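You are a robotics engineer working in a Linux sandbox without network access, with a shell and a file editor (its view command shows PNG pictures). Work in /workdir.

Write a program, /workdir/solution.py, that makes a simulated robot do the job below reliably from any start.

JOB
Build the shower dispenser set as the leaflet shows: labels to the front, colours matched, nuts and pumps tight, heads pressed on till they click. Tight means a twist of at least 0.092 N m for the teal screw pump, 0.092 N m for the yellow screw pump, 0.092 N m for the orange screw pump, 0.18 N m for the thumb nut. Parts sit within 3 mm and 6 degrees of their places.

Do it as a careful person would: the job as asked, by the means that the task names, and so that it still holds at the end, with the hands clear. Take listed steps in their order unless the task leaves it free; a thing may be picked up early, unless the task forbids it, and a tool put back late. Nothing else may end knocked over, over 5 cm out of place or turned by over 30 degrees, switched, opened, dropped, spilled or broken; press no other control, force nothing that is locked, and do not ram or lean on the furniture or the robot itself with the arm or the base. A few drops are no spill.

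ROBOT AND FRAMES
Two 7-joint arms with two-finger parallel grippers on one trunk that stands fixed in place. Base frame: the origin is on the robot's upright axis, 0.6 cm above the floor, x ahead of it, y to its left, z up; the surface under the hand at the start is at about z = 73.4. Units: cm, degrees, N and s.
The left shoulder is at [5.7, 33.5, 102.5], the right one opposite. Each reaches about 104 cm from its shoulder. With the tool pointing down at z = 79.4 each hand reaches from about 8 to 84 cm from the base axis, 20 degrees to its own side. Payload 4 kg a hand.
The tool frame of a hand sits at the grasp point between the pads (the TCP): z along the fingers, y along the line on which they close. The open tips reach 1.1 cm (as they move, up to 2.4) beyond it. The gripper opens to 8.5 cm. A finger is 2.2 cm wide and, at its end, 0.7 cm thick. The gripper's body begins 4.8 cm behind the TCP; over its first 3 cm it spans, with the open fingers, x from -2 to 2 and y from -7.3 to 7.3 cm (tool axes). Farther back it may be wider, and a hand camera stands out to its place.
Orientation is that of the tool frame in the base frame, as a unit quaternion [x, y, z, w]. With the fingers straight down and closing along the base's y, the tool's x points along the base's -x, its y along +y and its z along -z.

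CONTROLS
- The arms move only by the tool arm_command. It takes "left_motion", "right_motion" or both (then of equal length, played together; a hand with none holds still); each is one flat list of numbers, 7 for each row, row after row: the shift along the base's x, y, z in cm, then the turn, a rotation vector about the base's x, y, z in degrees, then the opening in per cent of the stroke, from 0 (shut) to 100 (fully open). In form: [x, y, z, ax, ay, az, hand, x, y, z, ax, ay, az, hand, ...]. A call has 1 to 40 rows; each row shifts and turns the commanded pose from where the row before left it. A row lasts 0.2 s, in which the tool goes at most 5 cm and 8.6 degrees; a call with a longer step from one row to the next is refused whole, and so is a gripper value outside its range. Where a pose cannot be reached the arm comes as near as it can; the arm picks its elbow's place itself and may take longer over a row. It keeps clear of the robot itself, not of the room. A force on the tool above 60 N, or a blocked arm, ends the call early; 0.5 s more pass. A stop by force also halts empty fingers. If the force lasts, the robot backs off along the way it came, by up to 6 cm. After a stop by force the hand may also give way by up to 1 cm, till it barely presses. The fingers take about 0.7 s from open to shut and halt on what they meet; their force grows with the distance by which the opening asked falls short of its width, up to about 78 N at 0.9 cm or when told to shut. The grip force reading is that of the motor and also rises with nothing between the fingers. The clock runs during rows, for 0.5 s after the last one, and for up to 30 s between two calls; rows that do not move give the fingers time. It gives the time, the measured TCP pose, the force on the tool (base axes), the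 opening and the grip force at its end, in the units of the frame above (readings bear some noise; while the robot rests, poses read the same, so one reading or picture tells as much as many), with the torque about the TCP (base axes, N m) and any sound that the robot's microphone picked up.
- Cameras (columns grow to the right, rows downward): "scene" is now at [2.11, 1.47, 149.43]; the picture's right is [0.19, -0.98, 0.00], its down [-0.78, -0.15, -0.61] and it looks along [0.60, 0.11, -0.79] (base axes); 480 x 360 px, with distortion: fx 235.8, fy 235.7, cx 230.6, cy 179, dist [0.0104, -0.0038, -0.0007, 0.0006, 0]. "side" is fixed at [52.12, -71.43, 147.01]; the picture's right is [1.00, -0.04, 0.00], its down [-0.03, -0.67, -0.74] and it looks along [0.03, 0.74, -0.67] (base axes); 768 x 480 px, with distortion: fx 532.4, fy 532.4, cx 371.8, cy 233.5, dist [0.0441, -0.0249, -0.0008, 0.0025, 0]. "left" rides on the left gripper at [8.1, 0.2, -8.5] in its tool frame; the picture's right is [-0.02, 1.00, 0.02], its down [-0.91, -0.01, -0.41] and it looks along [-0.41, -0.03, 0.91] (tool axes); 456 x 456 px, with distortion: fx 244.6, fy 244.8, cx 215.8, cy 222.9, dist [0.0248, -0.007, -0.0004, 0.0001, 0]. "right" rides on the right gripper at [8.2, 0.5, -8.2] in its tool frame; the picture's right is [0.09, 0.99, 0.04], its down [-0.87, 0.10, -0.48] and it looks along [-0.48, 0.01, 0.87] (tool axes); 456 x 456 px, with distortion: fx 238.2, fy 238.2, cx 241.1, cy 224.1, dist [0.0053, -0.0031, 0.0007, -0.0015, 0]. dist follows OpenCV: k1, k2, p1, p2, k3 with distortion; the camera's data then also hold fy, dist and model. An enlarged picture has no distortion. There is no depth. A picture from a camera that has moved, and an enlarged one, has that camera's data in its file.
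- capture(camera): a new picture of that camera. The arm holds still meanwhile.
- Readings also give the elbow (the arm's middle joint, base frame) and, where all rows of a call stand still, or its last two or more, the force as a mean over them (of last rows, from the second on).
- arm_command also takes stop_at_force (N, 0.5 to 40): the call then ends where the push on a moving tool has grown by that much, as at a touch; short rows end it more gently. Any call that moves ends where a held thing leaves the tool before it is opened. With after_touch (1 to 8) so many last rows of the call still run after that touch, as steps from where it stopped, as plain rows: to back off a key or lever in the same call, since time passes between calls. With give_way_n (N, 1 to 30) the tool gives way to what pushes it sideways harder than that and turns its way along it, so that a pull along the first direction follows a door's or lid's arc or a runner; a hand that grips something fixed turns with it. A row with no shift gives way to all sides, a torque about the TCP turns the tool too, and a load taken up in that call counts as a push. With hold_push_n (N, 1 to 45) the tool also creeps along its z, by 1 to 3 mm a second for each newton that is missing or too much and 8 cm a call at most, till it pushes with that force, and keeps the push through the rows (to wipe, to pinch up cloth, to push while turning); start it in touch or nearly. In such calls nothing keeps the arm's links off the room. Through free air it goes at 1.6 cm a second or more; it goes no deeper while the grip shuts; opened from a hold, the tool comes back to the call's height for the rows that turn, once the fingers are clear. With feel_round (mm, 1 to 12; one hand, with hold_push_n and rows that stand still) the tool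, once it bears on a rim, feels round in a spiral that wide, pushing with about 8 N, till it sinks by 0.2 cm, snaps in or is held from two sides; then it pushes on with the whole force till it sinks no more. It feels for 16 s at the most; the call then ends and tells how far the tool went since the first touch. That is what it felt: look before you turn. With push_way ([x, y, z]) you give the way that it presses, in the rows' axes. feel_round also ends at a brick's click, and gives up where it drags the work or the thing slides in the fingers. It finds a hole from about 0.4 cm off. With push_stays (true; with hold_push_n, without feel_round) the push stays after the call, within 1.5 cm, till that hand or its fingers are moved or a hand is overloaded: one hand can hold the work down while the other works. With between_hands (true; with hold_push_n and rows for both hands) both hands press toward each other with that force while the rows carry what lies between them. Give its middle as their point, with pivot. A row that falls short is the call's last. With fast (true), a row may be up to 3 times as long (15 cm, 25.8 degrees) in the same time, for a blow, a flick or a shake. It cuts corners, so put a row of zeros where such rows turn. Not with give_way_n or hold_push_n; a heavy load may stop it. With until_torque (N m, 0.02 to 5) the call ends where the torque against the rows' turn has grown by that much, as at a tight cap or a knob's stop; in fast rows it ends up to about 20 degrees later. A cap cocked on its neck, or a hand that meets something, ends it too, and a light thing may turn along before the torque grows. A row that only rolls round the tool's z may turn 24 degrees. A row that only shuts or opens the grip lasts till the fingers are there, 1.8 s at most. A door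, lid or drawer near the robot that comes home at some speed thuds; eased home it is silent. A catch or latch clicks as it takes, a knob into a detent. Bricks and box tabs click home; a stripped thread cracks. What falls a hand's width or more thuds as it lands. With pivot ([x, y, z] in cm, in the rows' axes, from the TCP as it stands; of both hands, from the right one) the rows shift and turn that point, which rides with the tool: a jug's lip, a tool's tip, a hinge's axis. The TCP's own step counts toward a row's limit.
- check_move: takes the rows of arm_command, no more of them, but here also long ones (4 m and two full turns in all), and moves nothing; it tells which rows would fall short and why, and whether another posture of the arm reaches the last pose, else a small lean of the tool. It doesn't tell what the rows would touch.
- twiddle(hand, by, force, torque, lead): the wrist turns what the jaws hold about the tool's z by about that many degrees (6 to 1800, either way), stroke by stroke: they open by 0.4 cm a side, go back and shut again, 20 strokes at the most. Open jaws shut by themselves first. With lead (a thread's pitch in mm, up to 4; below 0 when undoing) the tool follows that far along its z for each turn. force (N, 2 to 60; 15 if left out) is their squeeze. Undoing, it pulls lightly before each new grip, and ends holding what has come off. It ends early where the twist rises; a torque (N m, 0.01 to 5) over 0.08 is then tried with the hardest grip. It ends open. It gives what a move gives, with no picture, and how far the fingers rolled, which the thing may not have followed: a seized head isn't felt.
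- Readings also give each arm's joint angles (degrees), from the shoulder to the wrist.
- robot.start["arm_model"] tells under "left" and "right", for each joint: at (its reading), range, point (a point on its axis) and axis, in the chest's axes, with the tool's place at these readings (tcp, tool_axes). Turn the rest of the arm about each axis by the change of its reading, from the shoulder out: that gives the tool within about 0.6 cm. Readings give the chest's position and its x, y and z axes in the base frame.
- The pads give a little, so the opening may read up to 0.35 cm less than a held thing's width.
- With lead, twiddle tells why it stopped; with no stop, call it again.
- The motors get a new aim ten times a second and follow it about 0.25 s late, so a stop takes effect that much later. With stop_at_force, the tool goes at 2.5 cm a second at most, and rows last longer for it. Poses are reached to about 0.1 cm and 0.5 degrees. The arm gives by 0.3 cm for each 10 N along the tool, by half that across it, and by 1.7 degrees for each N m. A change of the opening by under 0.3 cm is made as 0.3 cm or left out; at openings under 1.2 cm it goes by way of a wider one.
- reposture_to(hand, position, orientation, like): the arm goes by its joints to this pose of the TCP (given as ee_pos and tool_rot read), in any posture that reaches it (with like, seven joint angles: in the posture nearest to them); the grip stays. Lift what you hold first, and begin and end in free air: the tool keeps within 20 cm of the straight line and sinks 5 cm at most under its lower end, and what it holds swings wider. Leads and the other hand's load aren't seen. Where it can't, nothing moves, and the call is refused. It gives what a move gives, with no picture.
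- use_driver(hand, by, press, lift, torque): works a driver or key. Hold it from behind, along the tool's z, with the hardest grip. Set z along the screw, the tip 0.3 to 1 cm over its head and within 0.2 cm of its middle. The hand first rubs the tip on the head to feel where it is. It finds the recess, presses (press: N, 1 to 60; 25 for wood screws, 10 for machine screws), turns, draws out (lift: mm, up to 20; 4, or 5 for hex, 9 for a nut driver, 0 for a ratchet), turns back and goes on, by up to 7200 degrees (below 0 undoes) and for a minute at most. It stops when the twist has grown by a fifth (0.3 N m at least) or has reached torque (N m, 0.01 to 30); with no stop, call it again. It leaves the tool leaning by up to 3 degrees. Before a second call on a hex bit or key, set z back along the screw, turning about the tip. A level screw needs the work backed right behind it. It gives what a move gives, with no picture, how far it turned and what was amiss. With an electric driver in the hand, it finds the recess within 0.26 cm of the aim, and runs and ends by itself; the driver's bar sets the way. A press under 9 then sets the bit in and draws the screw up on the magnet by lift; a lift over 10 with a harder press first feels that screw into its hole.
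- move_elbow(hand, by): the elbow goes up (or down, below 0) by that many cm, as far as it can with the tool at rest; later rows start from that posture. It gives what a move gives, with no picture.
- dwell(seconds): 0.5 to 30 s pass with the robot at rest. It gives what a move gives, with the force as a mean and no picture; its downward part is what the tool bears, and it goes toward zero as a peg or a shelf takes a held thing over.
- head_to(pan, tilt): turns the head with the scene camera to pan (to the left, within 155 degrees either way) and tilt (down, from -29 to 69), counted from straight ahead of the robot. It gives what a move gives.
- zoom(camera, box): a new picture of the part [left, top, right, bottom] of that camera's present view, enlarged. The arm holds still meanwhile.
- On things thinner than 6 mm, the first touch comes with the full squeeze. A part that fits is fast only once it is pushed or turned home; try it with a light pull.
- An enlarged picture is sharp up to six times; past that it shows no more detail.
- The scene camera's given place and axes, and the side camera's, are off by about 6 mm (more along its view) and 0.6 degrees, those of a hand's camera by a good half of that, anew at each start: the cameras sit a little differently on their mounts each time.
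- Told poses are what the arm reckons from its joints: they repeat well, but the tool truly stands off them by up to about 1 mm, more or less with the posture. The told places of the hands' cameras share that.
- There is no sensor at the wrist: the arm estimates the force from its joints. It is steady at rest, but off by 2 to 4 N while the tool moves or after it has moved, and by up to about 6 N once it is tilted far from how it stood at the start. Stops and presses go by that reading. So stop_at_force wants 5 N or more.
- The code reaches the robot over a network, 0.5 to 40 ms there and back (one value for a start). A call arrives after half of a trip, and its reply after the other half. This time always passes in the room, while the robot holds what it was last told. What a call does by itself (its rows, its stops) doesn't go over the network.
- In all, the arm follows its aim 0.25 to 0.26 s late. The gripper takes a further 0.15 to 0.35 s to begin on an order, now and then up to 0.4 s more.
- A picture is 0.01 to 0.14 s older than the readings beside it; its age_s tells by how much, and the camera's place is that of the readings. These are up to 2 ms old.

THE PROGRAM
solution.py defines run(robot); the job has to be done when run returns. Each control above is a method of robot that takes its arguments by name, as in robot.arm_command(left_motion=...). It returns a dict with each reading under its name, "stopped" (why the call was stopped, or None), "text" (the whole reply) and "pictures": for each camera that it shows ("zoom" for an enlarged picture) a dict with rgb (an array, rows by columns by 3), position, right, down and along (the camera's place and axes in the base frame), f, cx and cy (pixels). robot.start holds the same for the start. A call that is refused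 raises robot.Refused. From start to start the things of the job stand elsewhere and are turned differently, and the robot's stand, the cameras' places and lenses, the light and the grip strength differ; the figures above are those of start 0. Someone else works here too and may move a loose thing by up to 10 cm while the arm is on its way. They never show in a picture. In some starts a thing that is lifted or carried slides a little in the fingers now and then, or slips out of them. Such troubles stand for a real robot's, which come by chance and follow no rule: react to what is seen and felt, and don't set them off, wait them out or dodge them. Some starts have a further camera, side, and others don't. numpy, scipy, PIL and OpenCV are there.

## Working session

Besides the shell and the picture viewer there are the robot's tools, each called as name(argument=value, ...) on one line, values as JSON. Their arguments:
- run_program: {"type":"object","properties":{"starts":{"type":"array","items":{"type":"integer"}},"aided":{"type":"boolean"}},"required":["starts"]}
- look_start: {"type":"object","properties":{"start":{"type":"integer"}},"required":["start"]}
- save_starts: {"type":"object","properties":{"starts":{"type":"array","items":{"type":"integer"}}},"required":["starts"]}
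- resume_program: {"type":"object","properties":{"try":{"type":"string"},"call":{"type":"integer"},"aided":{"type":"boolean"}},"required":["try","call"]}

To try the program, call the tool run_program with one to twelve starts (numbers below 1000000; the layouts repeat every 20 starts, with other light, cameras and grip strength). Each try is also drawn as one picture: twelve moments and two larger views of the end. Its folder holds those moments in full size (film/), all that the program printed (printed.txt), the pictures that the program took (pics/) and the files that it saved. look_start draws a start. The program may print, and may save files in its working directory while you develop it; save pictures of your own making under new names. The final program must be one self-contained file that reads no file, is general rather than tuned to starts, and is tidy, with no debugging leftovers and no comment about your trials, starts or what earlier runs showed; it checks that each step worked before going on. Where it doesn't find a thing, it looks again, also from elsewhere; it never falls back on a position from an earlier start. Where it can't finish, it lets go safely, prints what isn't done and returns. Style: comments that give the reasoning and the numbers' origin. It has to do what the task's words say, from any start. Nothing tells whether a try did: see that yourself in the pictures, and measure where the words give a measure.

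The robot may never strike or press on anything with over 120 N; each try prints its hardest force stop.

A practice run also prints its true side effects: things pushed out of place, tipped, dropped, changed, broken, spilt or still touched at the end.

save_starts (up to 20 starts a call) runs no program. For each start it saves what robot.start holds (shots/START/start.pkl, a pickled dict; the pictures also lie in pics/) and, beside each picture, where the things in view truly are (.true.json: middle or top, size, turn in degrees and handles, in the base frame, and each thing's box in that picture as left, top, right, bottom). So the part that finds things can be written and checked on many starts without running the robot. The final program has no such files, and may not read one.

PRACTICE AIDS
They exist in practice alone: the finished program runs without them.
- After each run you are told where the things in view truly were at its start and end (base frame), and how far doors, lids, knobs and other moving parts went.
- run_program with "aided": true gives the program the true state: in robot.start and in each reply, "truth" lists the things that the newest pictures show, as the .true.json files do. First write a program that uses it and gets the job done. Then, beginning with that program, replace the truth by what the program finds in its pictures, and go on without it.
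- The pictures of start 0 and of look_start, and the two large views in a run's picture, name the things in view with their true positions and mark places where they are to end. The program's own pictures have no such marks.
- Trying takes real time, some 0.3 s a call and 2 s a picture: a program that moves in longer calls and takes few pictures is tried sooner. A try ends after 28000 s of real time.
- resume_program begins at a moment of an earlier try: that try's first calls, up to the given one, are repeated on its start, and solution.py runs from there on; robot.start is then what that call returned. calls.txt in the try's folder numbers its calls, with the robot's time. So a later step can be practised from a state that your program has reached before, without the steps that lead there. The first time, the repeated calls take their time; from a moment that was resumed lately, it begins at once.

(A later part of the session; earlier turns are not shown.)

run_program(starts=[144,157,158,147,140,156])

```text
start 144: the program ran to its end; ended at 1560 s after 1022 calls; force stops 0; side effects: none; picture: runs/031_start144/film.png
truly, at the start (base frame, cm): dispenser stand middle [61.1, 13.1, 80.5], turned 163.0 degrees; shampoo refill flask middle [64.9, 52.9, 80.1], turned 68.0 degrees; conditioner refill flask middle [36.8, 36.2, 80.1], turned 17.0 degrees; shower gel refill flask middle [65.6, 33.9, 80.1], turned -56.0 degrees; lock bar middle [46.6, 44.5, 76.0], turned -76.0 degrees; drip dish middle [38.6, 19.3, 75.1], turned -93.0 degrees; bamboo drip grid middle [38.1, -0.6, 75.1], turned 84.0 degrees; thumb nut middle [43.1, -11.9, 75.0], turned -165.0 degrees; thumb nut middle [43.5, -22.1, 75.0], turned -60.0 degrees; teal screw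 pump middle [69.9, -17.2, 82.1], turned 172.0 degrees; yellow screw pump middle [70.9, -23.7, 82.1], turned 152.0 degrees; orange screw pump middle [69.0, -10.7, 82.1], turned -89.0 degrees; teal pump head middle [61.7, -25.1, 75.4], turned -134.0 degrees; yellow pump head middle [58.0, -7.5, 75.4], turned -114.0 degrees; orange pump head middle [61.0, -15.6, 75.4], turned -69.0 degrees; lock bar rest middle [46.4, 44.1, 75.0], turned -90.0 degrees
truly, at the end (base frame, cm): dispenser stand middle [61.0, 12.9, 80.5], turned 163.0 degrees; shampoo refill flask middle [66.4, 8.1, 81.2], turned 162.0 degrees; conditioner refill flask middle [60.2, 10.0, 81.2], turned 163.0 degrees; shower gel refill flask middle [53.9, 11.9, 81.2], turned 162.0 degrees; lock bar middle [60.2, 10.0, 85.2], turned -17.0 degrees; drip dish middle [61.9, 15.9, 76.1], turned -17.0 degrees; bamboo drip grid middle [61.9, 15.9, 76.6], turned 164.0 degrees; thumb nut middle [71.3, 6.7, 86.1], turned -120.0 degrees; thumb nut middle [49.0, 13.4, 86.1], turned 50.0 degrees; teal screw pump middle [66.4, 8.1, 82.8], turned -92.0 degrees; yellow screw pump middle [60.2, 10.0, 82.8], turned -52.0 degrees; orange screw pump middle [53.9, 11.9, 82.8], turned 127.0 degrees; teal pump head middle [66.8, 9.3, 89.1], turned 163.0 degrees; yellow pump head middle [60.5, 11.1, 89.1], turned 163.0 degrees; orange pump head middle [54.2, 13.1, 89.1], turned 163.0 degrees; lock bar rest middle [46.4, 44.0, 75.1], turned -90.0 degrees
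DONE [] 2089s

start 157: the program ran to its end; ended at 2094 s after 1351 calls; force stops 0; side effects: none; picture: runs/031_start157/film.png
truly, at the start (base frame, cm): dispenser stand middle [61.5, 3.5, 80.9], turned 179.0 degrees; shampoo refill flask middle [40.4, 30.2, 80.6], turned -17.0 degrees; conditioner refill flask middle [64.5, 26.7, 80.6], turned -116.0 degrees; shower gel refill flask middle [40.9, 40.7, 80.6], turned -147.0 degrees; lock bar middle [51.4, 43.6, 76.4], turned -74.0 degrees; drip dish middle [43.2, -4.2, 75.5], turned 98.0 degrees; bamboo drip grid middle [43.1, 19.3, 75.5], turned 158.0 degrees; thumb nut middle [47.9, -20.9, 75.4], turned -98.0 degrees; thumb nut middle [40.4, -24.3, 75.4], turned -65.0 degrees; teal screw pump middle [68.7, -24.3, 82.5], turned -38.0 degrees; yellow screw pump middle [70.7, -11.3, 82.5], turned 38.0 degrees; orange screw pump middle [69.7, -17.8, 82.5], turned 129.0 degrees; teal pump head middle [56.7, -13.6, 75.8], turned -82.0 degrees; yellow pump head middle [56.6, -28.6, 75.8], turned 78.0 degrees; orange pump head middle [57.8, -21.1, 75.8], turned -28.0 degrees; pump rack middle [69.7, -17.8, 80.0], turned -99.0 degrees
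truly, at the end (base frame, cm): dispenser stand middle [62.0, 3.8, 80.9], turned 179.0 degrees; shampoo refill flask middle [68.5, 0.7, 81.6], turned 178.0 degrees; conditioner refill flask middle [62.0, 0.8, 81.6], turned 178.0 degrees; shower gel refill flask middle [55.3, 1.0, 81.6], turned 178.0 degrees; lock bar middle [62.0, 0.8, 85.6], turned -1.0 degrees; drip dish middle [62.1, 7.0, 76.5], turned 179.0 degrees; bamboo drip grid middle [62.1, 7.0, 76.9], turned 179.0 degrees; thumb nut middle [50.2, 1.1, 86.5], turned -31.0 degrees; thumb nut middle [73.7, 0.5, 86.5], turned 117.0 degrees; teal screw pump middle [68.5, 0.7, 83.2], turned 129.0 degrees; yellow screw pump middle [62.0, 0.8, 83.2], turned 85.0 degrees; orange screw pump middle [55.3, 1.0, 83.2], turned -4.0 degrees; teal pump head middle [68.6, 1.9, 89.5], turned 178.0 degrees; yellow pump head middle [62.0, 2.0, 89.6], turned 179.0 degrees; orange pump head middle [55.3, 2.2, 89.5], turned 179.0 degrees; lock bar rest middle [51.6, 43.2, 75.5], turned -96.0 degrees
DONE ['lock bar: it does not go in'] 2762s

start 158: the program ran to its end; ended at 1783 s after 1151 calls; force stops 0; side effects: none; picture: runs/031_start158/film.png
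truly, at the start (base frame, cm): dispenser stand middle [60.8, 22.6, 79.9], turned -7.0 degrees; shampoo refill flask middle [59.4, 35.2, 79.6], turned 50.0 degrees; conditioner refill flask middle [72.4, 36.7, 79.6], turned -10.0 degrees; shower gel refill flask middle [38.0, 28.6, 79.6], turned 89.0 degrees; lock bar middle [47.1, 46.0, 75.6], turned 79.0 degrees; drip dish middle [42.2, 13.7, 74.6], turned 90.0 degrees; bamboo drip grid middle [66.5, 8.2, 74.6], turned -155.0 degrees; thumb nut middle [47.2, -2.9, 74.5], turned 56.0 degrees; thumb nut middle [41.3, -11.9, 74.5], turned -112.0 degrees; teal screw pump middle [69.9, -8.1, 81.5], turned -46.0 degrees; yellow screw pump middle [70.7, -21.1, 81.5], turned -87.0 degrees; orange screw pump middle [70.3, -14.6, 81.5], turned 17.0 degrees; teal pump head middle [48.5, -20.9, 74.9], turned -78.0 degrees; yellow pump head middle [60.8, -16.2, 74.9], turned 110.0 degrees; orange pump head middle [56.8, -3.4, 74.9], turned 157.0 degrees; pump rack middle [70.3, -14.6, 79.1], turned -87.0 degrees
truly, at the end (base frame, cm): dispenser stand middle [60.8, 22.6, 79.9], turned -8.0 degrees; shampoo refill flask middle [54.7, 26.4, 80.6], turned -8.0 degrees; conditioner refill flask middle [61.2, 25.6, 80.6], turned -8.0 degrees; shower gel refill flask middle [67.6, 24.7, 80.6], turned -9.0 degrees; lock bar middle [61.1, 25.5, 84.6], turned -8.0 degrees; drip dish middle [60.4, 19.5, 75.6], turned 172.0 degrees; bamboo drip grid middle [60.3, 19.5, 76.0], turned 173.0 degrees; thumb nut middle [72.6, 24.0, 85.5], turned 52.0 degrees; thumb nut middle [49.7, 27.1, 85.5], turned -112.0 degrees; teal screw pump middle [54.7, 26.4, 82.2], turned 142.0 degrees; yellow screw pump middle [61.2, 25.6, 82.2], turned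 118.0 degrees; orange screw pump middle [67.6, 24.7, 82.2], turned -65.0 degrees; teal pump head middle [54.6, 25.2, 88.4], turned -8.0 degrees; yellow pump head middle [61.0, 24.4, 88.4], turned -7.0 degrees; orange pump head middle [67.5, 23.6, 88.4], turned -7.0 degrees; lock bar rest middle [47.0, 45.8, 74.6], turned -107.0 degrees
DONE [] 2314s

start 147: the program ran to its end; ended at 1858 s after 1210 calls; force stops 0; side effects: none; picture: runs/031_start147/film.png
truly, at the start (base frame, cm): dispenser stand middle [65.5, 22.4, 79.3], turned -71.0 degrees; shampoo refill flask middle [68.6, 39.5, 79.0], turned 138.0 degrees; conditioner refill flask middle [43.7, -3.3, 79.0], turned -154.0 degrees; shower gel refill flask middle [68.8, 5.6, 79.0], turned -91.0 degrees; lock bar middle [39.7, 28.3, 75.4], turned 71.0 degrees; drip dish middle [58.5, -7.9, 74.4], turned 90.0 degrees; bamboo drip grid middle [49.0, 29.3, 74.4], turned -95.0 degrees; thumb nut middle [58.1, -38.7, 74.3], turned -44.0 degrees; thumb nut middle [43.5, -40.2, 74.3], turned -112.0 degrees; teal screw pump middle [72.4, -25.7, 80.8], turned -103.0 degrees; yellow screw pump middle [73.1, -19.8, 80.8], turned 52.0 degrees; orange screw pump middle [73.8, -13.8, 80.8], turned 10.0 degrees; teal pump head middle [60.3, -21.6, 74.6], turned -40.0 degrees; yellow pump head middle [38.7, -24.8, 74.6], turned 139.0 degrees; orange pump head middle [50.4, -21.9, 74.6], turned -71.0 degrees; lock bar rest middle [39.3, 28.2, 74.5], turned -92.0 degrees
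truly, at the end (base frame, cm): dispenser stand middle [65.4, 21.6, 79.3], turned -73.0 degrees; shampoo refill flask middle [66.3, 28.2, 79.9], turned -74.0 degrees; conditioner refill flask middle [68.0, 22.4, 79.9], turned -75.0 degrees; shower gel refill flask middle [69.7, 16.7, 79.9], turned -75.0 degrees; lock bar middle [68.0, 22.5, 83.6], turned 107.0 degrees; drip dish middle [62.6, 20.8, 75.3], turned 107.0 degrees; bamboo drip grid middle [62.6, 20.8, 75.7], turned -73.0 degrees; thumb nut middle [64.9, 32.6, 84.4], turned 93.0 degrees; thumb nut middle [71.1, 12.2, 84.4], turned -5.0 degrees; teal screw pump middle [66.3, 28.2, 81.4], turned 70.0 degrees; yellow screw pump middle [68.0, 22.4, 81.4], turned -135.0 degrees; orange screw pump middle [69.7, 16.7, 81.4], turned 152.0 degrees; teal pump head middle [65.2, 27.8, 87.1], turned -73.0 degrees; yellow pump head middle [67.0, 22.1, 87.1], turned -73.0 degrees; orange pump head middle [68.7, 16.4, 87.1], turned -73.0 degrees
DONE ['second thumb nut: the right arm has no free way'] 2614s

start 140: the program ran to its end; ended at 1905 s after 1212 calls; force stops 0; side effects: none; picture: runs/031_start140/film.png
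truly, at the start (base frame, cm): dispenser stand middle [64.5, 10.3, 79.0], turned 15.0 degrees; shampoo refill flask middle [71.7, 35.6, 78.7], turned 25.0 degrees; conditioner refill flask middle [49.4, 31.1, 78.7], turned -68.0 degrees; shower gel refill flask middle [56.5, 26.4, 78.7], turned -134.0 degrees; lock bar middle [74.1, 23.7, 75.1], turned 166.0 degrees; drip dish middle [53.9, 47.9, 74.1], turned 100.0 degrees; bamboo drip grid middle [54.7, -27.8, 74.1], turned 147.0 degrees; thumb nut middle [51.7, -6.7, 74.0], turned -121.0 degrees; thumb nut middle [62.8, -5.6, 74.0], turned -135.0 degrees; teal screw pump middle [76.0, -8.2, 80.4], turned 136.0 degrees; yellow screw pump middle [75.7, -14.2, 80.4], turned -93.0 degrees; orange screw pump middle [76.3, -2.2, 80.4], turned -114.0 degrees; teal pump head middle [50.1, 0.4, 74.3], turned -147.0 degrees; yellow pump head middle [66.5, 1.9, 74.3], turned -61.0 degrees; orange pump head middle [65.1, -16.3, 74.3], turned 86.0 degrees
truly, at the end (base frame, cm): dispenser stand middle [64.5, 9.2, 79.0], turned -8.0 degrees; shampoo refill flask middle [58.9, 12.8, 79.6], turned -9.0 degrees; conditioner refill flask middle [64.9, 12.0, 79.6], turned -8.0 degrees; shower gel refill flask middle [70.8, 11.1, 79.6], turned -9.0 degrees; lock bar middle [64.9, 12.0, 83.3], turned 172.0 degrees; drip dish middle [64.0, 6.3, 75.0], turned -8.0 degrees; bamboo drip grid middle [64.1, 6.4, 75.4], turned 172.0 degrees; thumb nut middle [54.2, 13.5, 84.1], turned -87.0 degrees; thumb nut middle [75.4, 10.4, 84.1], turned -37.0 degrees; teal screw pump middle [58.9, 12.8, 81.1], turned -139.0 degrees; yellow screw pump middle [64.9, 12.0, 81.1], turned -126.0 degrees; orange screw pump middle [70.8, 11.1,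 81.1], turned -88.0 degrees; teal pump head middle [58.8, 11.7, 86.8], turned -8.0 degrees; yellow pump head middle [64.7, 10.9, 86.9], turned -8.0 degrees; orange pump head middle [70.7, 10.0, 86.8], turned -8.0 degrees
DONE ['yellow pump: it is no longer where it was'] 2518s

start 156: the program ran to its end; ended at 1667 s after 963 calls; force stops 0; side effects: none; picture: runs/031_start156/film.png
truly, at the start (base frame, cm): dispenser stand middle [53.6, 0.0, 80.3], turned 7.0 degrees; shampoo refill flask middle [62.3, 30.8, 80.0], turned 97.0 degrees; conditioner refill flask middle [36.4, 35.3, 80.0], turned 105.0 degrees; shower gel refill flask middle [49.8, 43.0, 80.0], turned 32.0 degrees; lock bar middle [51.0, 28.3, 76.2], turned -116.0 degrees; drip dish middle [39.5, 20.0, 75.3], turned -87.0 degrees; bamboo drip grid middle [36.4, -21.0, 75.3], turned 87.0 degrees; thumb nut middle [42.8, -25.4, 75.2], turned -100.0 degrees; thumb nut middle [49.9, -32.9, 75.2], turned -147.0 degrees; teal screw pump middle [61.0, -21.7, 81.8], turned 52.0 degrees; yellow screw pump middle [63.9, -16.3, 81.8], turned 134.0 degrees; orange screw pump middle [66.9, -11.0, 81.8], turned -84.0 degrees; teal pump head middle [42.2, -15.5, 75.6], turned 25.0 degrees; yellow pump head middle [52.3, -15.9, 75.6], turned -84.0 degrees; orange pump head middle [55.2, -28.6, 75.6], turned -22.0 degrees; lock bar rest middle [50.7, 28.4, 75.3], turned -123.0 degrees
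truly, at the end (base frame, cm): dispenser stand middle [54.4, 1.2, 80.3], turned 7.0 degrees; shampoo refill flask middle [48.0, 3.2, 80.9], turned 6.0 degrees; conditioner refill flask middle [54.1, 4.0, 80.9], turned 6.0 degrees; shower gel refill flask middle [60.1, 4.7, 80.9], turned 6.0 degrees; lock bar middle [54.0, 3.9, 84.7], turned 7.0 degrees; drip dish middle [54.7, -1.7, 76.3], turned 7.0 degrees; bamboo drip grid middle [54.7, -1.7, 76.7], turned -173.0 degrees; thumb nut middle [64.9, 5.3, 85.5], turned 31.0 degrees; thumb nut middle [43.3, 2.6, 85.5], turned 13.0 degrees; teal screw pump middle [48.0, 3.2, 82.4], turned 113.0 degrees; yellow screw pump middle [54.1, 4.0, 82.4], turned 15.0 degrees; orange screw pump middle [60.1, 4.7, 82.4], turned -144.0 degrees; teal pump head middle [48.2, 2.1, 88.3], turned 7.0 degrees; yellow pump head middle [54.2, 2.9, 88.3], turned 7.0 degrees; orange pump head middle [60.2, 3.6, 88.3], turned 7.0 degrees; lock bar rest middle [50.7, 28.4, 75.3], turned -123.0 degrees
DONE ['second thumb nut: it has slid out from between the pads'] 2142s
```

```bash
cd /workdir && cat > sb <<'E'
#!/bin/sh
# sb run [before] [n]
grep -v "fit[0-9]* <gen\|fit[0-9]* see_stand\|fit[0-9]* refit" runs/$1/log.txt | grep -B${2:-6} -m${3:-3} "SETBACK" | sed 's/File "[^"]*",//g; s/ size [0-9.]* / /; s/  */ /g; s/\^//g; s/~//g; s/arm_command //; s/stop_at_force/saf/' | cut -c1-${4:-300}
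E
chmod +x sb; grep "^screw\|^ tw\|^ H\|refit_stand" runs/031_start140/log.txt | sed 's/  */ /g; s/.*refit_stand.* d/ stand d/' | tail -n +7 | cut -c1-700 | head -32; echo; grep "^screw\|^ tw\|^ H\|refit_stand" runs/031_start156/log.txt | sed 's/  */ /g; s/.*refit_stand.* d/ stand d/; s/SETBACK.*//' | tail -n +7 | cut -c1-600 | head -22
```

```text
screw right 90 lean 0 proud 0.57 brace 11/30
 tw 90:1 | total 90 tw 90:7 | total 180 tw 90:19 | total 270 tw 90:-12 | total 360 tw 90:13 | total 450 tw 90:6 | total 540 tw 90:11 | total 630 tw 90:3 | total 720 tw 90:-12 | total 810 tw 90:-11 | total 900 tw 90:-8 | total 991 tw 90:-3 | total 1081 tw 90:-3 | total 1170 tw 90:9 | total 1260 tw 91:3 | total 1351 tw 90:21 | total 1441 tw 90:4 | total 1531 tw 5 16 8 -13 17 | total 1607 tw 2 -3 -2 8 6 | total 1683 tw -2 -4 20 2 7 | total 1759 tw 1 4 1 -1 20 | total 1835 tw 1 7 12 2 19 | total 1910 tw 11 6 -8 26 | total 1974 tw -7 -8 4 -1 18 | total 2051 tw 3 7 -6 14 -4 H -3 3 26 30 31 6 17 | total 2140 NIP 0.24
 H 23 18 22 1 -8 35 30 | total 2154 NIP 0.19
 stand d [-0.4 -1.19 0. 0. 0. -7.24] at [64.17 9.15 73.39] yaw 6.7 size 0.969 0.5s
screw left 130 lean 8 proud 0.58 brace 17/40
 tw 130:-7 | total 130 tw 130:12 | total 260 tw 130:10 | total 390 tw 130:6 | total 520 tw 130:8 | total 650 tw 130:-7 | total 780 tw 130:4 | total 910 tw 130:-3 | total 1039 tw 130:3 | total 1170 tw 130:-5 | total 1300 tw 130:0 | total 1430 tw 130:-9 | total 1560 tw -6 -11 24 H 23 6 -3 -11 9 -3 3 | total 1621 NIP 0.15
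 tw -2 18 -11 -5 -11 -10 -13 | total 1734 tw -5 3 H 9 9 9 5 7 11 -9 | total 1780 NIP -0.12
 tw 3 25 H 22 7 2 3 8 9 19 | total 1825 NIP 0.12
 tw 6 -3 2 5 16 -4 3 | total 1937 tw 6 6 5 3 16 -14 8 17 | total 2053 tw 0 19 H 17 13 3 10 13 19 7 | total 2100 NIP 0.12
 tw 6 15 H 6 -5 8 18 33 47 26 | total 2145 NIP 0.44
 stand d [ 0. 0.14 0. 0. 0. -0.87] at [64.25 9.3 73.39] yaw 5.8 size 0.969 0.5s
screw right 80 lean 23 proud 1.24 brace 16/10
 tw 80:-13 | total 80 tw 80:3 | total 160 tw 80:-12 | total 240 tw 80:5 | total 320 tw 80:-26 | total 400 tw 80:-1 | total 480 tw 80:-16 | total 559 tw 80:-28 | total 640 tw 80:-7 | total 720 tw 80:-11 | total 800 tw 80:5 | total 880 tw 80:-16 | total 960 tw 80:20 | total 1040 tw 80:-3 | total 1119 tw 80:15 | total 1199 tw 80:16 | total 1278 tw 31 H 75 | total 1295 NIP 0.73
 stand d [-0.5 0.39 0. 0. 0. -3.63] at [63.79 9.77 73.39] yaw 2.2 size 0.969 0.6s
screw left 240 lean 0 proud 1.31 brace 13/60
 stand d [0.19 0.34 0. 0. 0. 0.33] at [63.87 9.8 73.39] yaw 2.3 size 0.969 0.8s
screw left 240 lean 0 proud 0.65 brace 12/40
 tw 240:-4 | total 240 tw 240:10 | total 481 tw -7 -1 5 -14 4 13 9 -2 -3 -6 7 19 H 15 16 1 -2 -7 -8 -12 | total 686 NIP 0.15
 H -3 -2 -2 3 -12 -22 3 | total 700 NIP -0.00
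 tw -5 25 H 4 -2 2 1 12 9 12 | total 747 NIP -0.02
 tw 13 2 -12 -6 -11 17 H 5 11 8 -2 -6 -1 -1 | total 857 NIP -0.12
 tw 7 1 -3 -2 0 -7 -2 1 0 17 31 H 66 | total 1034 NIP 0.66
 stand d [-0.07 -0.64 0. 0. 0. -6.37] at [64.34 9.29 73.39] yaw -4.8 size 0.969 0.5s
screw left 260 lean 0 proud 0.80 brace 19/60
 tw 260:3 | total 260 tw 260:6 | total 521 tw 260:0 | total 781 tw -7 3 10 -17 3 5 -8 -3 8 10 7 4 -7 -7 25 H 30 59 | total 1023 NIP 0.54
 stand d [ 0.16 -0. 0. 0. 0. -3.53] at [64.51 9.27 73.39] yaw -8.3 size 0.969 0.5s
 stand d [-0.01 0.02 0. 0. 0. -0.04] at [64.46 9.25 73.39] yaw -8.4 size 0.969 0.6s
 stand d [-0.02 -0.05 0. 0. 0. 0.06] at [64.47 9.24 73.39] yaw -8.3 size 0.969 0.7s
 stand d [ 0.04 0.01 0. 0. 0. -0.02] at [64.52 9.26 73.39] yaw -8.3 size 0.969 0.9s

screw right 260 lean 0 proud 0.60 brace 18/60
 tw 260:4 | total 260 tw 260:33 | total 520 tw 260:17 | total 781 tw 260:18 | total 1040 tw 260:20 | total 1301 tw 260:4 | total 1561 tw 12 14 7 11 18 19 11 18 24 20 10 14 4 13 27 10 | total 1807 tw 6 21 9 6 12 19 9 8 10 23 9 10 8 -2 9 38 | total 2053 tw 49 H 45 51 | total 2072 NIP 0.30
 H 30 37 48 55 | total 2079 NIP 0.41
 stand d [-0.14 -1.08 0. 0. 0. -5.6 ] at [53.49 -0.98 74.71] yaw 1.6 size 0.983 0.4s
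screw left 260 lean 0 proud 0.55 brace 22/30
 tw 260:-3 | total 260 tw 260:6 | total 520 tw 260:-1 | total 780 tw 260:-1 | total 1041 tw 260:2 | total 1301 tw -11 -1 -1 -8 -5 -7 -2 11 3 1 -5 -3 -1 0 0 6 | total 1547 tw 0 4 -10 -1 -3 -3 -4 -12 14 -2 6 -14 -7 -1 2 -3 | total 1793 tw -4 -7 -6 -6 -3 1 9 -5 -6 -4 -5 4 1 -4 7 -1 H -6 -16 -12 -4 -10 0 -1 | total 2053 NIP -0.09
 tw 4 4 1 -3 9 8 5 -3 -9 2 -4 0 -1 1 -5 -8 H -5 -10 -11 -3 0 -5 -4 | total 2313
 stand d [ 1.09 -0.61 0. 0. 0. -0.26] at [54.87 0.89 74.71] yaw 10.1 size 0.983 0.9s
screw left 260 lean 0 proud 0.09 brace 23/40
 tw -10 0 7 7 0 -4 -1 -1 -5 -1 0 -1 9 2 -1 -10 | total 246 tw 5 -8 -5 -2 13 15 40 H 56 | total 359 NIP 0.47
 stand d [-0.27 0.34 0. 0. 0. 0.44] at [54.61 1.23 74.71] yaw 10.6 size 0.983 0.5s
screw right 120 lean 0 proud 0.80 brace 18/40
 tw 120:20 | total 120 tw 120:14 | total 240 tw 120:25 | total 360 tw 120:14 | total 481 tw 121:24 | total 601 tw 120:17 | total 721 tw 18 17 10 16 7 9 20 | total 827 tw 15 18 20 23 6 3 17 | total 933 tw 15 -6 4 3 12 36 H 58 | total 1030 NIP 0.28
 H 24 64 | total 1033 NIP 0.48
 stand d [-0.13 -0.23 0. 0. 0. -2.39] at [54.44 1.06 74.71] yaw 8.2 size 0.983 0.5s
screw right 260 lean 0 proud 0.80 brace 12/50
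 tw 260:11 | total 260 tw 260:23 | total 520 tw 260:16 | total 780 tw 14 10 16 8 27 4 13 18 23 13 22 5 13 9 22 18 H 53 | total 1027 NIP 0.43
 stand d [ 0.01 -0. 0. 0. 0. 0.04] at [54.47 1.07 74.71] yaw 8.2 size 0.983 0.7s
screw left 260 lean 0 proud 0.80 brace 18/30
 tw 260:-9 | total 260 tw 260:-7 | total 521 tw 260:-1 | total 781 tw -1 2 -7 -9 -5 -5 0 -6 1 -3 1 -8 -4 -2 9 10 H 47 80 | total 1029 NIP 0.69
 stand d [-0.01 0.13 0. 0. 0. -1.05] at [54.45 1.2 74.71] yaw 7.2 size 0.983 0.6s
 stand d [0. 0.05 0. 0. 0. 0.04] at [54.39 1.2 74.71] yaw 7.2 size 0.983 0.6s
```

```bash
cd /workdir && ./sb 031_start147 4; echo; ./sb 031_start157 42 1 170
```

```text
 #424 t=686 {'saf': 6} l [71.07, 13.35, 87.2] F [1.2, -1.0, 1.2] M [0.21, 0.18, -0.15] w 2.32 68.6 stopped in row 9 (left hand): force
 lower True [ 0.05 -0.12 -0.01 -0.02 -0.04 0.42] [ 1.2 -1. 1.2]
screw left 210 lean 0 proud 0.57 brace 20/60
 fit081 look q=0.81 d [ 0.03 -0.08 0. 0. 0. 0. ] at [71.24 12.78 84.45] yaw -12.3 0.1s
SETBACK line 1579, in cruise arm.move(*self.bench.route(arm, pose), step=ROW_CM if arm.load is None else 2.0)  line 2355, in g r=f(self,*a,**k); after(self,r,*a); return r line 1393, in route raise Setback(f"the {arm.side} arm has no free way") 

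 votes [-0. -0.39 0.42 -0. ] [-0.0, 0.39, 0.42, -0.0]
plan orange flask left cost 0.0 w 4.7 lean 0 to [54.87 0.7 75.75] yaw 179 tilt 0
 fit047 look q=0.68 d [-0.05 0.06 0. 0. 0. 0.51] at [40.85 40.71 74.7 ] yaw -146.3 0.2s
 fit048 look q=0.66 d [-0. 0.01 0. 0. 0. -0.15] at [40.84 40.71 74.7 ] yaw -146.4 0.1s
 route [(40, 40, 11), (40, 40, 17), (53, 29, 17), (54, 0, 17), (54, 0, 13)]
 fit049 see_load q=0.78 d [ 0.09 -0.02 0.06 -0.1 -0.33 -0.02] at [ 0.11 -0.02 -7.07] yaw -0.2 0.1s
 lower True [-0.04 -0.07 0.02 -0.16 -0.01 0.14] [-1. -0.5 0.1]
 fit055 check q=0.74 d [ 0.07 -0.03 0.03 -0.02 -0.07 0.32] at [54.92 0.67 75.78] yaw 179.8 0.2s
 votes [-0. -0. -0. -0.31] [-0.0, -0.0, -0.0, 0.31]
 votes [ 0.43 -0. -0. -0. ] [0.43, -0.0, -0.0, -0.0]
check orange flask True [-0.07 0.03 0.03] yaw 0 tilt 0
== saved orange_flask call 207 t 387.6
plan lock bar left cost 1.0 w 4.1 lean 3 to [61.47 0.63 85.34] yaw -1 tilt 0
 fit056 look q=0.95 d [-0.08 0.06 -0.02 -0.51 2.14 -0.01] at [51.33 43.66 76.05] yaw 105.9 0.2s
 fit057 look q=0.91 d [-0.02 -0.04 0.02 -0.08 0.2 0. ] at [51.3 43.62 76.07] yaw 105.9 0.1s
 route [(52, 40, 5), (52, 40, 16), (58, 0, 16), (58, 0, 16)]
 fit058 see_load q=0.90 d [ 0.01 -0.01 0.02 -0.34 -0.07 0.04] at [-3.3 0. -0.45] yaw 179.7 0.1s
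 #230 t=419 {'saf': 6} l [58.3, 0.74, 88.93] F [1.7, 1.3, -3.2] M [-0.39, 0.25, 0.0] w 4.12 77.0 stopped in row 11 (left hand): force
 fit063 see_load q=0.90 d [-0. -0. 0.01 -0.22 0.21 0.1 ] at [-3.3 -0. -0.44] yaw 179.8 0.1s
 #232 t=421 {'saf': 9} l [58.32, 0.78, 88.86] F [0.6, 1.6, -1.1] M [-0.44, -0.11, 0.12] w 4.12 76.4 stopped in row 7 (left hand): force
 #237 t=426 {'saf': 9} l [58.31, 0.77, 88.86] F [-1.2, 2.9, -0.8] M [-0.66, -0.24, -0.19] w 4.12 76.5 stopped in row 7 (left hand): force
 #240 t=431 {'saf': 9} l [58.13, 0.72, 87.87] F [0.7, 2.9, 1.0] M [-0.68, -0.47, -0.04] w 4.12 76.9 stopped in row 15 (left hand): force
 #250 t=441 {'saf': 9} l [58.24, 0.7, 87.82] F [-1.6, -0.1, -1.7] M [-0.43, 0.11, -0.22] w 4.12 76.7 stopped in row 5 (left hand): force
 lower False [ 0.01 0.06 0.5 0.11 -0.09 0.13] [-5.2 -1.3 5.8]
 fit066 see_load q=0.88 d [ 0. -0.02 0.27 0.14 3.73 0.27] at [-3.3 -0.02 -0.18] yaw -179.9 0.1s
 #270 t=460 {'saf': 6} l [58.38, 0.84, 89.04] F [1.5, 0.8, 0.3] M [-0.3, -0.1, -0.07] w 4.12 76.6 stopped in row 10 (left hand): force
 fit071 see_load q=0.88 d [-0. -0. 0.01 -0.1 0.08 -0.02] at [-3.29 -0.02 -0.38] yaw -179.9 0.1s
 #272 t=463 {'saf': 9} l [58.42, 0.83, 89.05] F [1.0, 1.9, 1.0] M [-0.54, -0.09, -0.02] w 4.12 76.5 stopped in row 7 (left hand): force
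 #277 t=468 {'saf': 9} l [58.57, 0.81, 89.18] F [0.6, 0.6, -0.5] M [-0.42, 0.2, -0.08] w 4.12 76.6 stopped in row 7 (left hand): force
 #281 t=474 {'saf': 9} l [58.26, 0.76, 88.12] F [-0.5, 0.4, -0.2] M [-0.35, -0.07, 0.11] w 4.12 77.1 stopped in row 18 (left hand): force
 #286 t=479 {'saf': 9} l [58.28, 0.95, 88.09] F [-1.5, 1.7, -0.9] M [-0.52, 0.27, 0.02] w 4.12 76.7 stopped in row 8 (left hand): force
 #291 t=485 {'saf': 9} l [58.38, 0.81, 87.76] F [0.0, 1.4, -0.9] M [-0.46, 0.11, 0.0] w 4.12 76.5 stopped in row 8 (left hand): force
 #296 t=490 {'saf': 9} l [58.26, 0.72, 87.75] F [1.2, 0.4, 0.5] M [-0.32, 0.3, -0.07] w 4.12 76.6 stopped in row 7 (left hand): force
 lower False [ 0. 0.06 0.52 -0.5 0.23 -0.05] [-7.8 -0.1 4.5]
 fit074 see_load q=0.87 d [ 0.01 0.01 0.3 0.24 4.02 -0.01] at [-3.27 -0.01 -0.09] yaw -179.9 0.1s
 #308 t=502 {'saf': 6} l [58.78, 0.78, 88.96] F [0.3, 1.7, -0.5] M [-0.5, -0.07, -0.09] w 4.12 76.6 stopped in row 10 (left hand): force
 fit079 see_load q=0.87 d [-0. -0. 0.01 -0.03 0.05 -0. ] at [-3.26 -0.01 -0.31] yaw -179.9 0.1s
 #310 t=505 {'saf': 9} l [58.8, 0.8, 88.95] F [0.1, 0.5, 0.9] M [-0.21, 0.02, 0.08] w 4.12 76.7 stopped in row 7 (left hand): force
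 #315 t=510 {'saf': 9} l [58.85, 0.87, 89.09] F [0.9, 1.3, -0.7] M [-0.36, -0.02, 0.08] w 4.12 76.1 stopped in row 8 (left hand): force
 #320 t=517 {'saf': 9} l [58.6, 0.79, 88.04] F [0.0, 1.1, 0.4] M [-0.34, -0.05, 0.06] w 4.12 76.5 stopped in row 17 (left hand): force
 #323 t=520 {'saf': 9} l [58.58, 0.97, 88.08] F [-1.0, 0.1, -1.3] M [-0.32, 0.01, 0.0] w 4.12 77.0 stopped in row 7 (left hand): force
 lower False [ 0.08 0.09 0.51 -0.28 0.06 -0.39] [-6.6 -1.5 4.3]
SETBACK line 2436, in _install try: _inst(self,part,place)  line 2215, in install self.insert(arm, part, seat)  line 2038, in insert raise Setback("it does not go in") 
```

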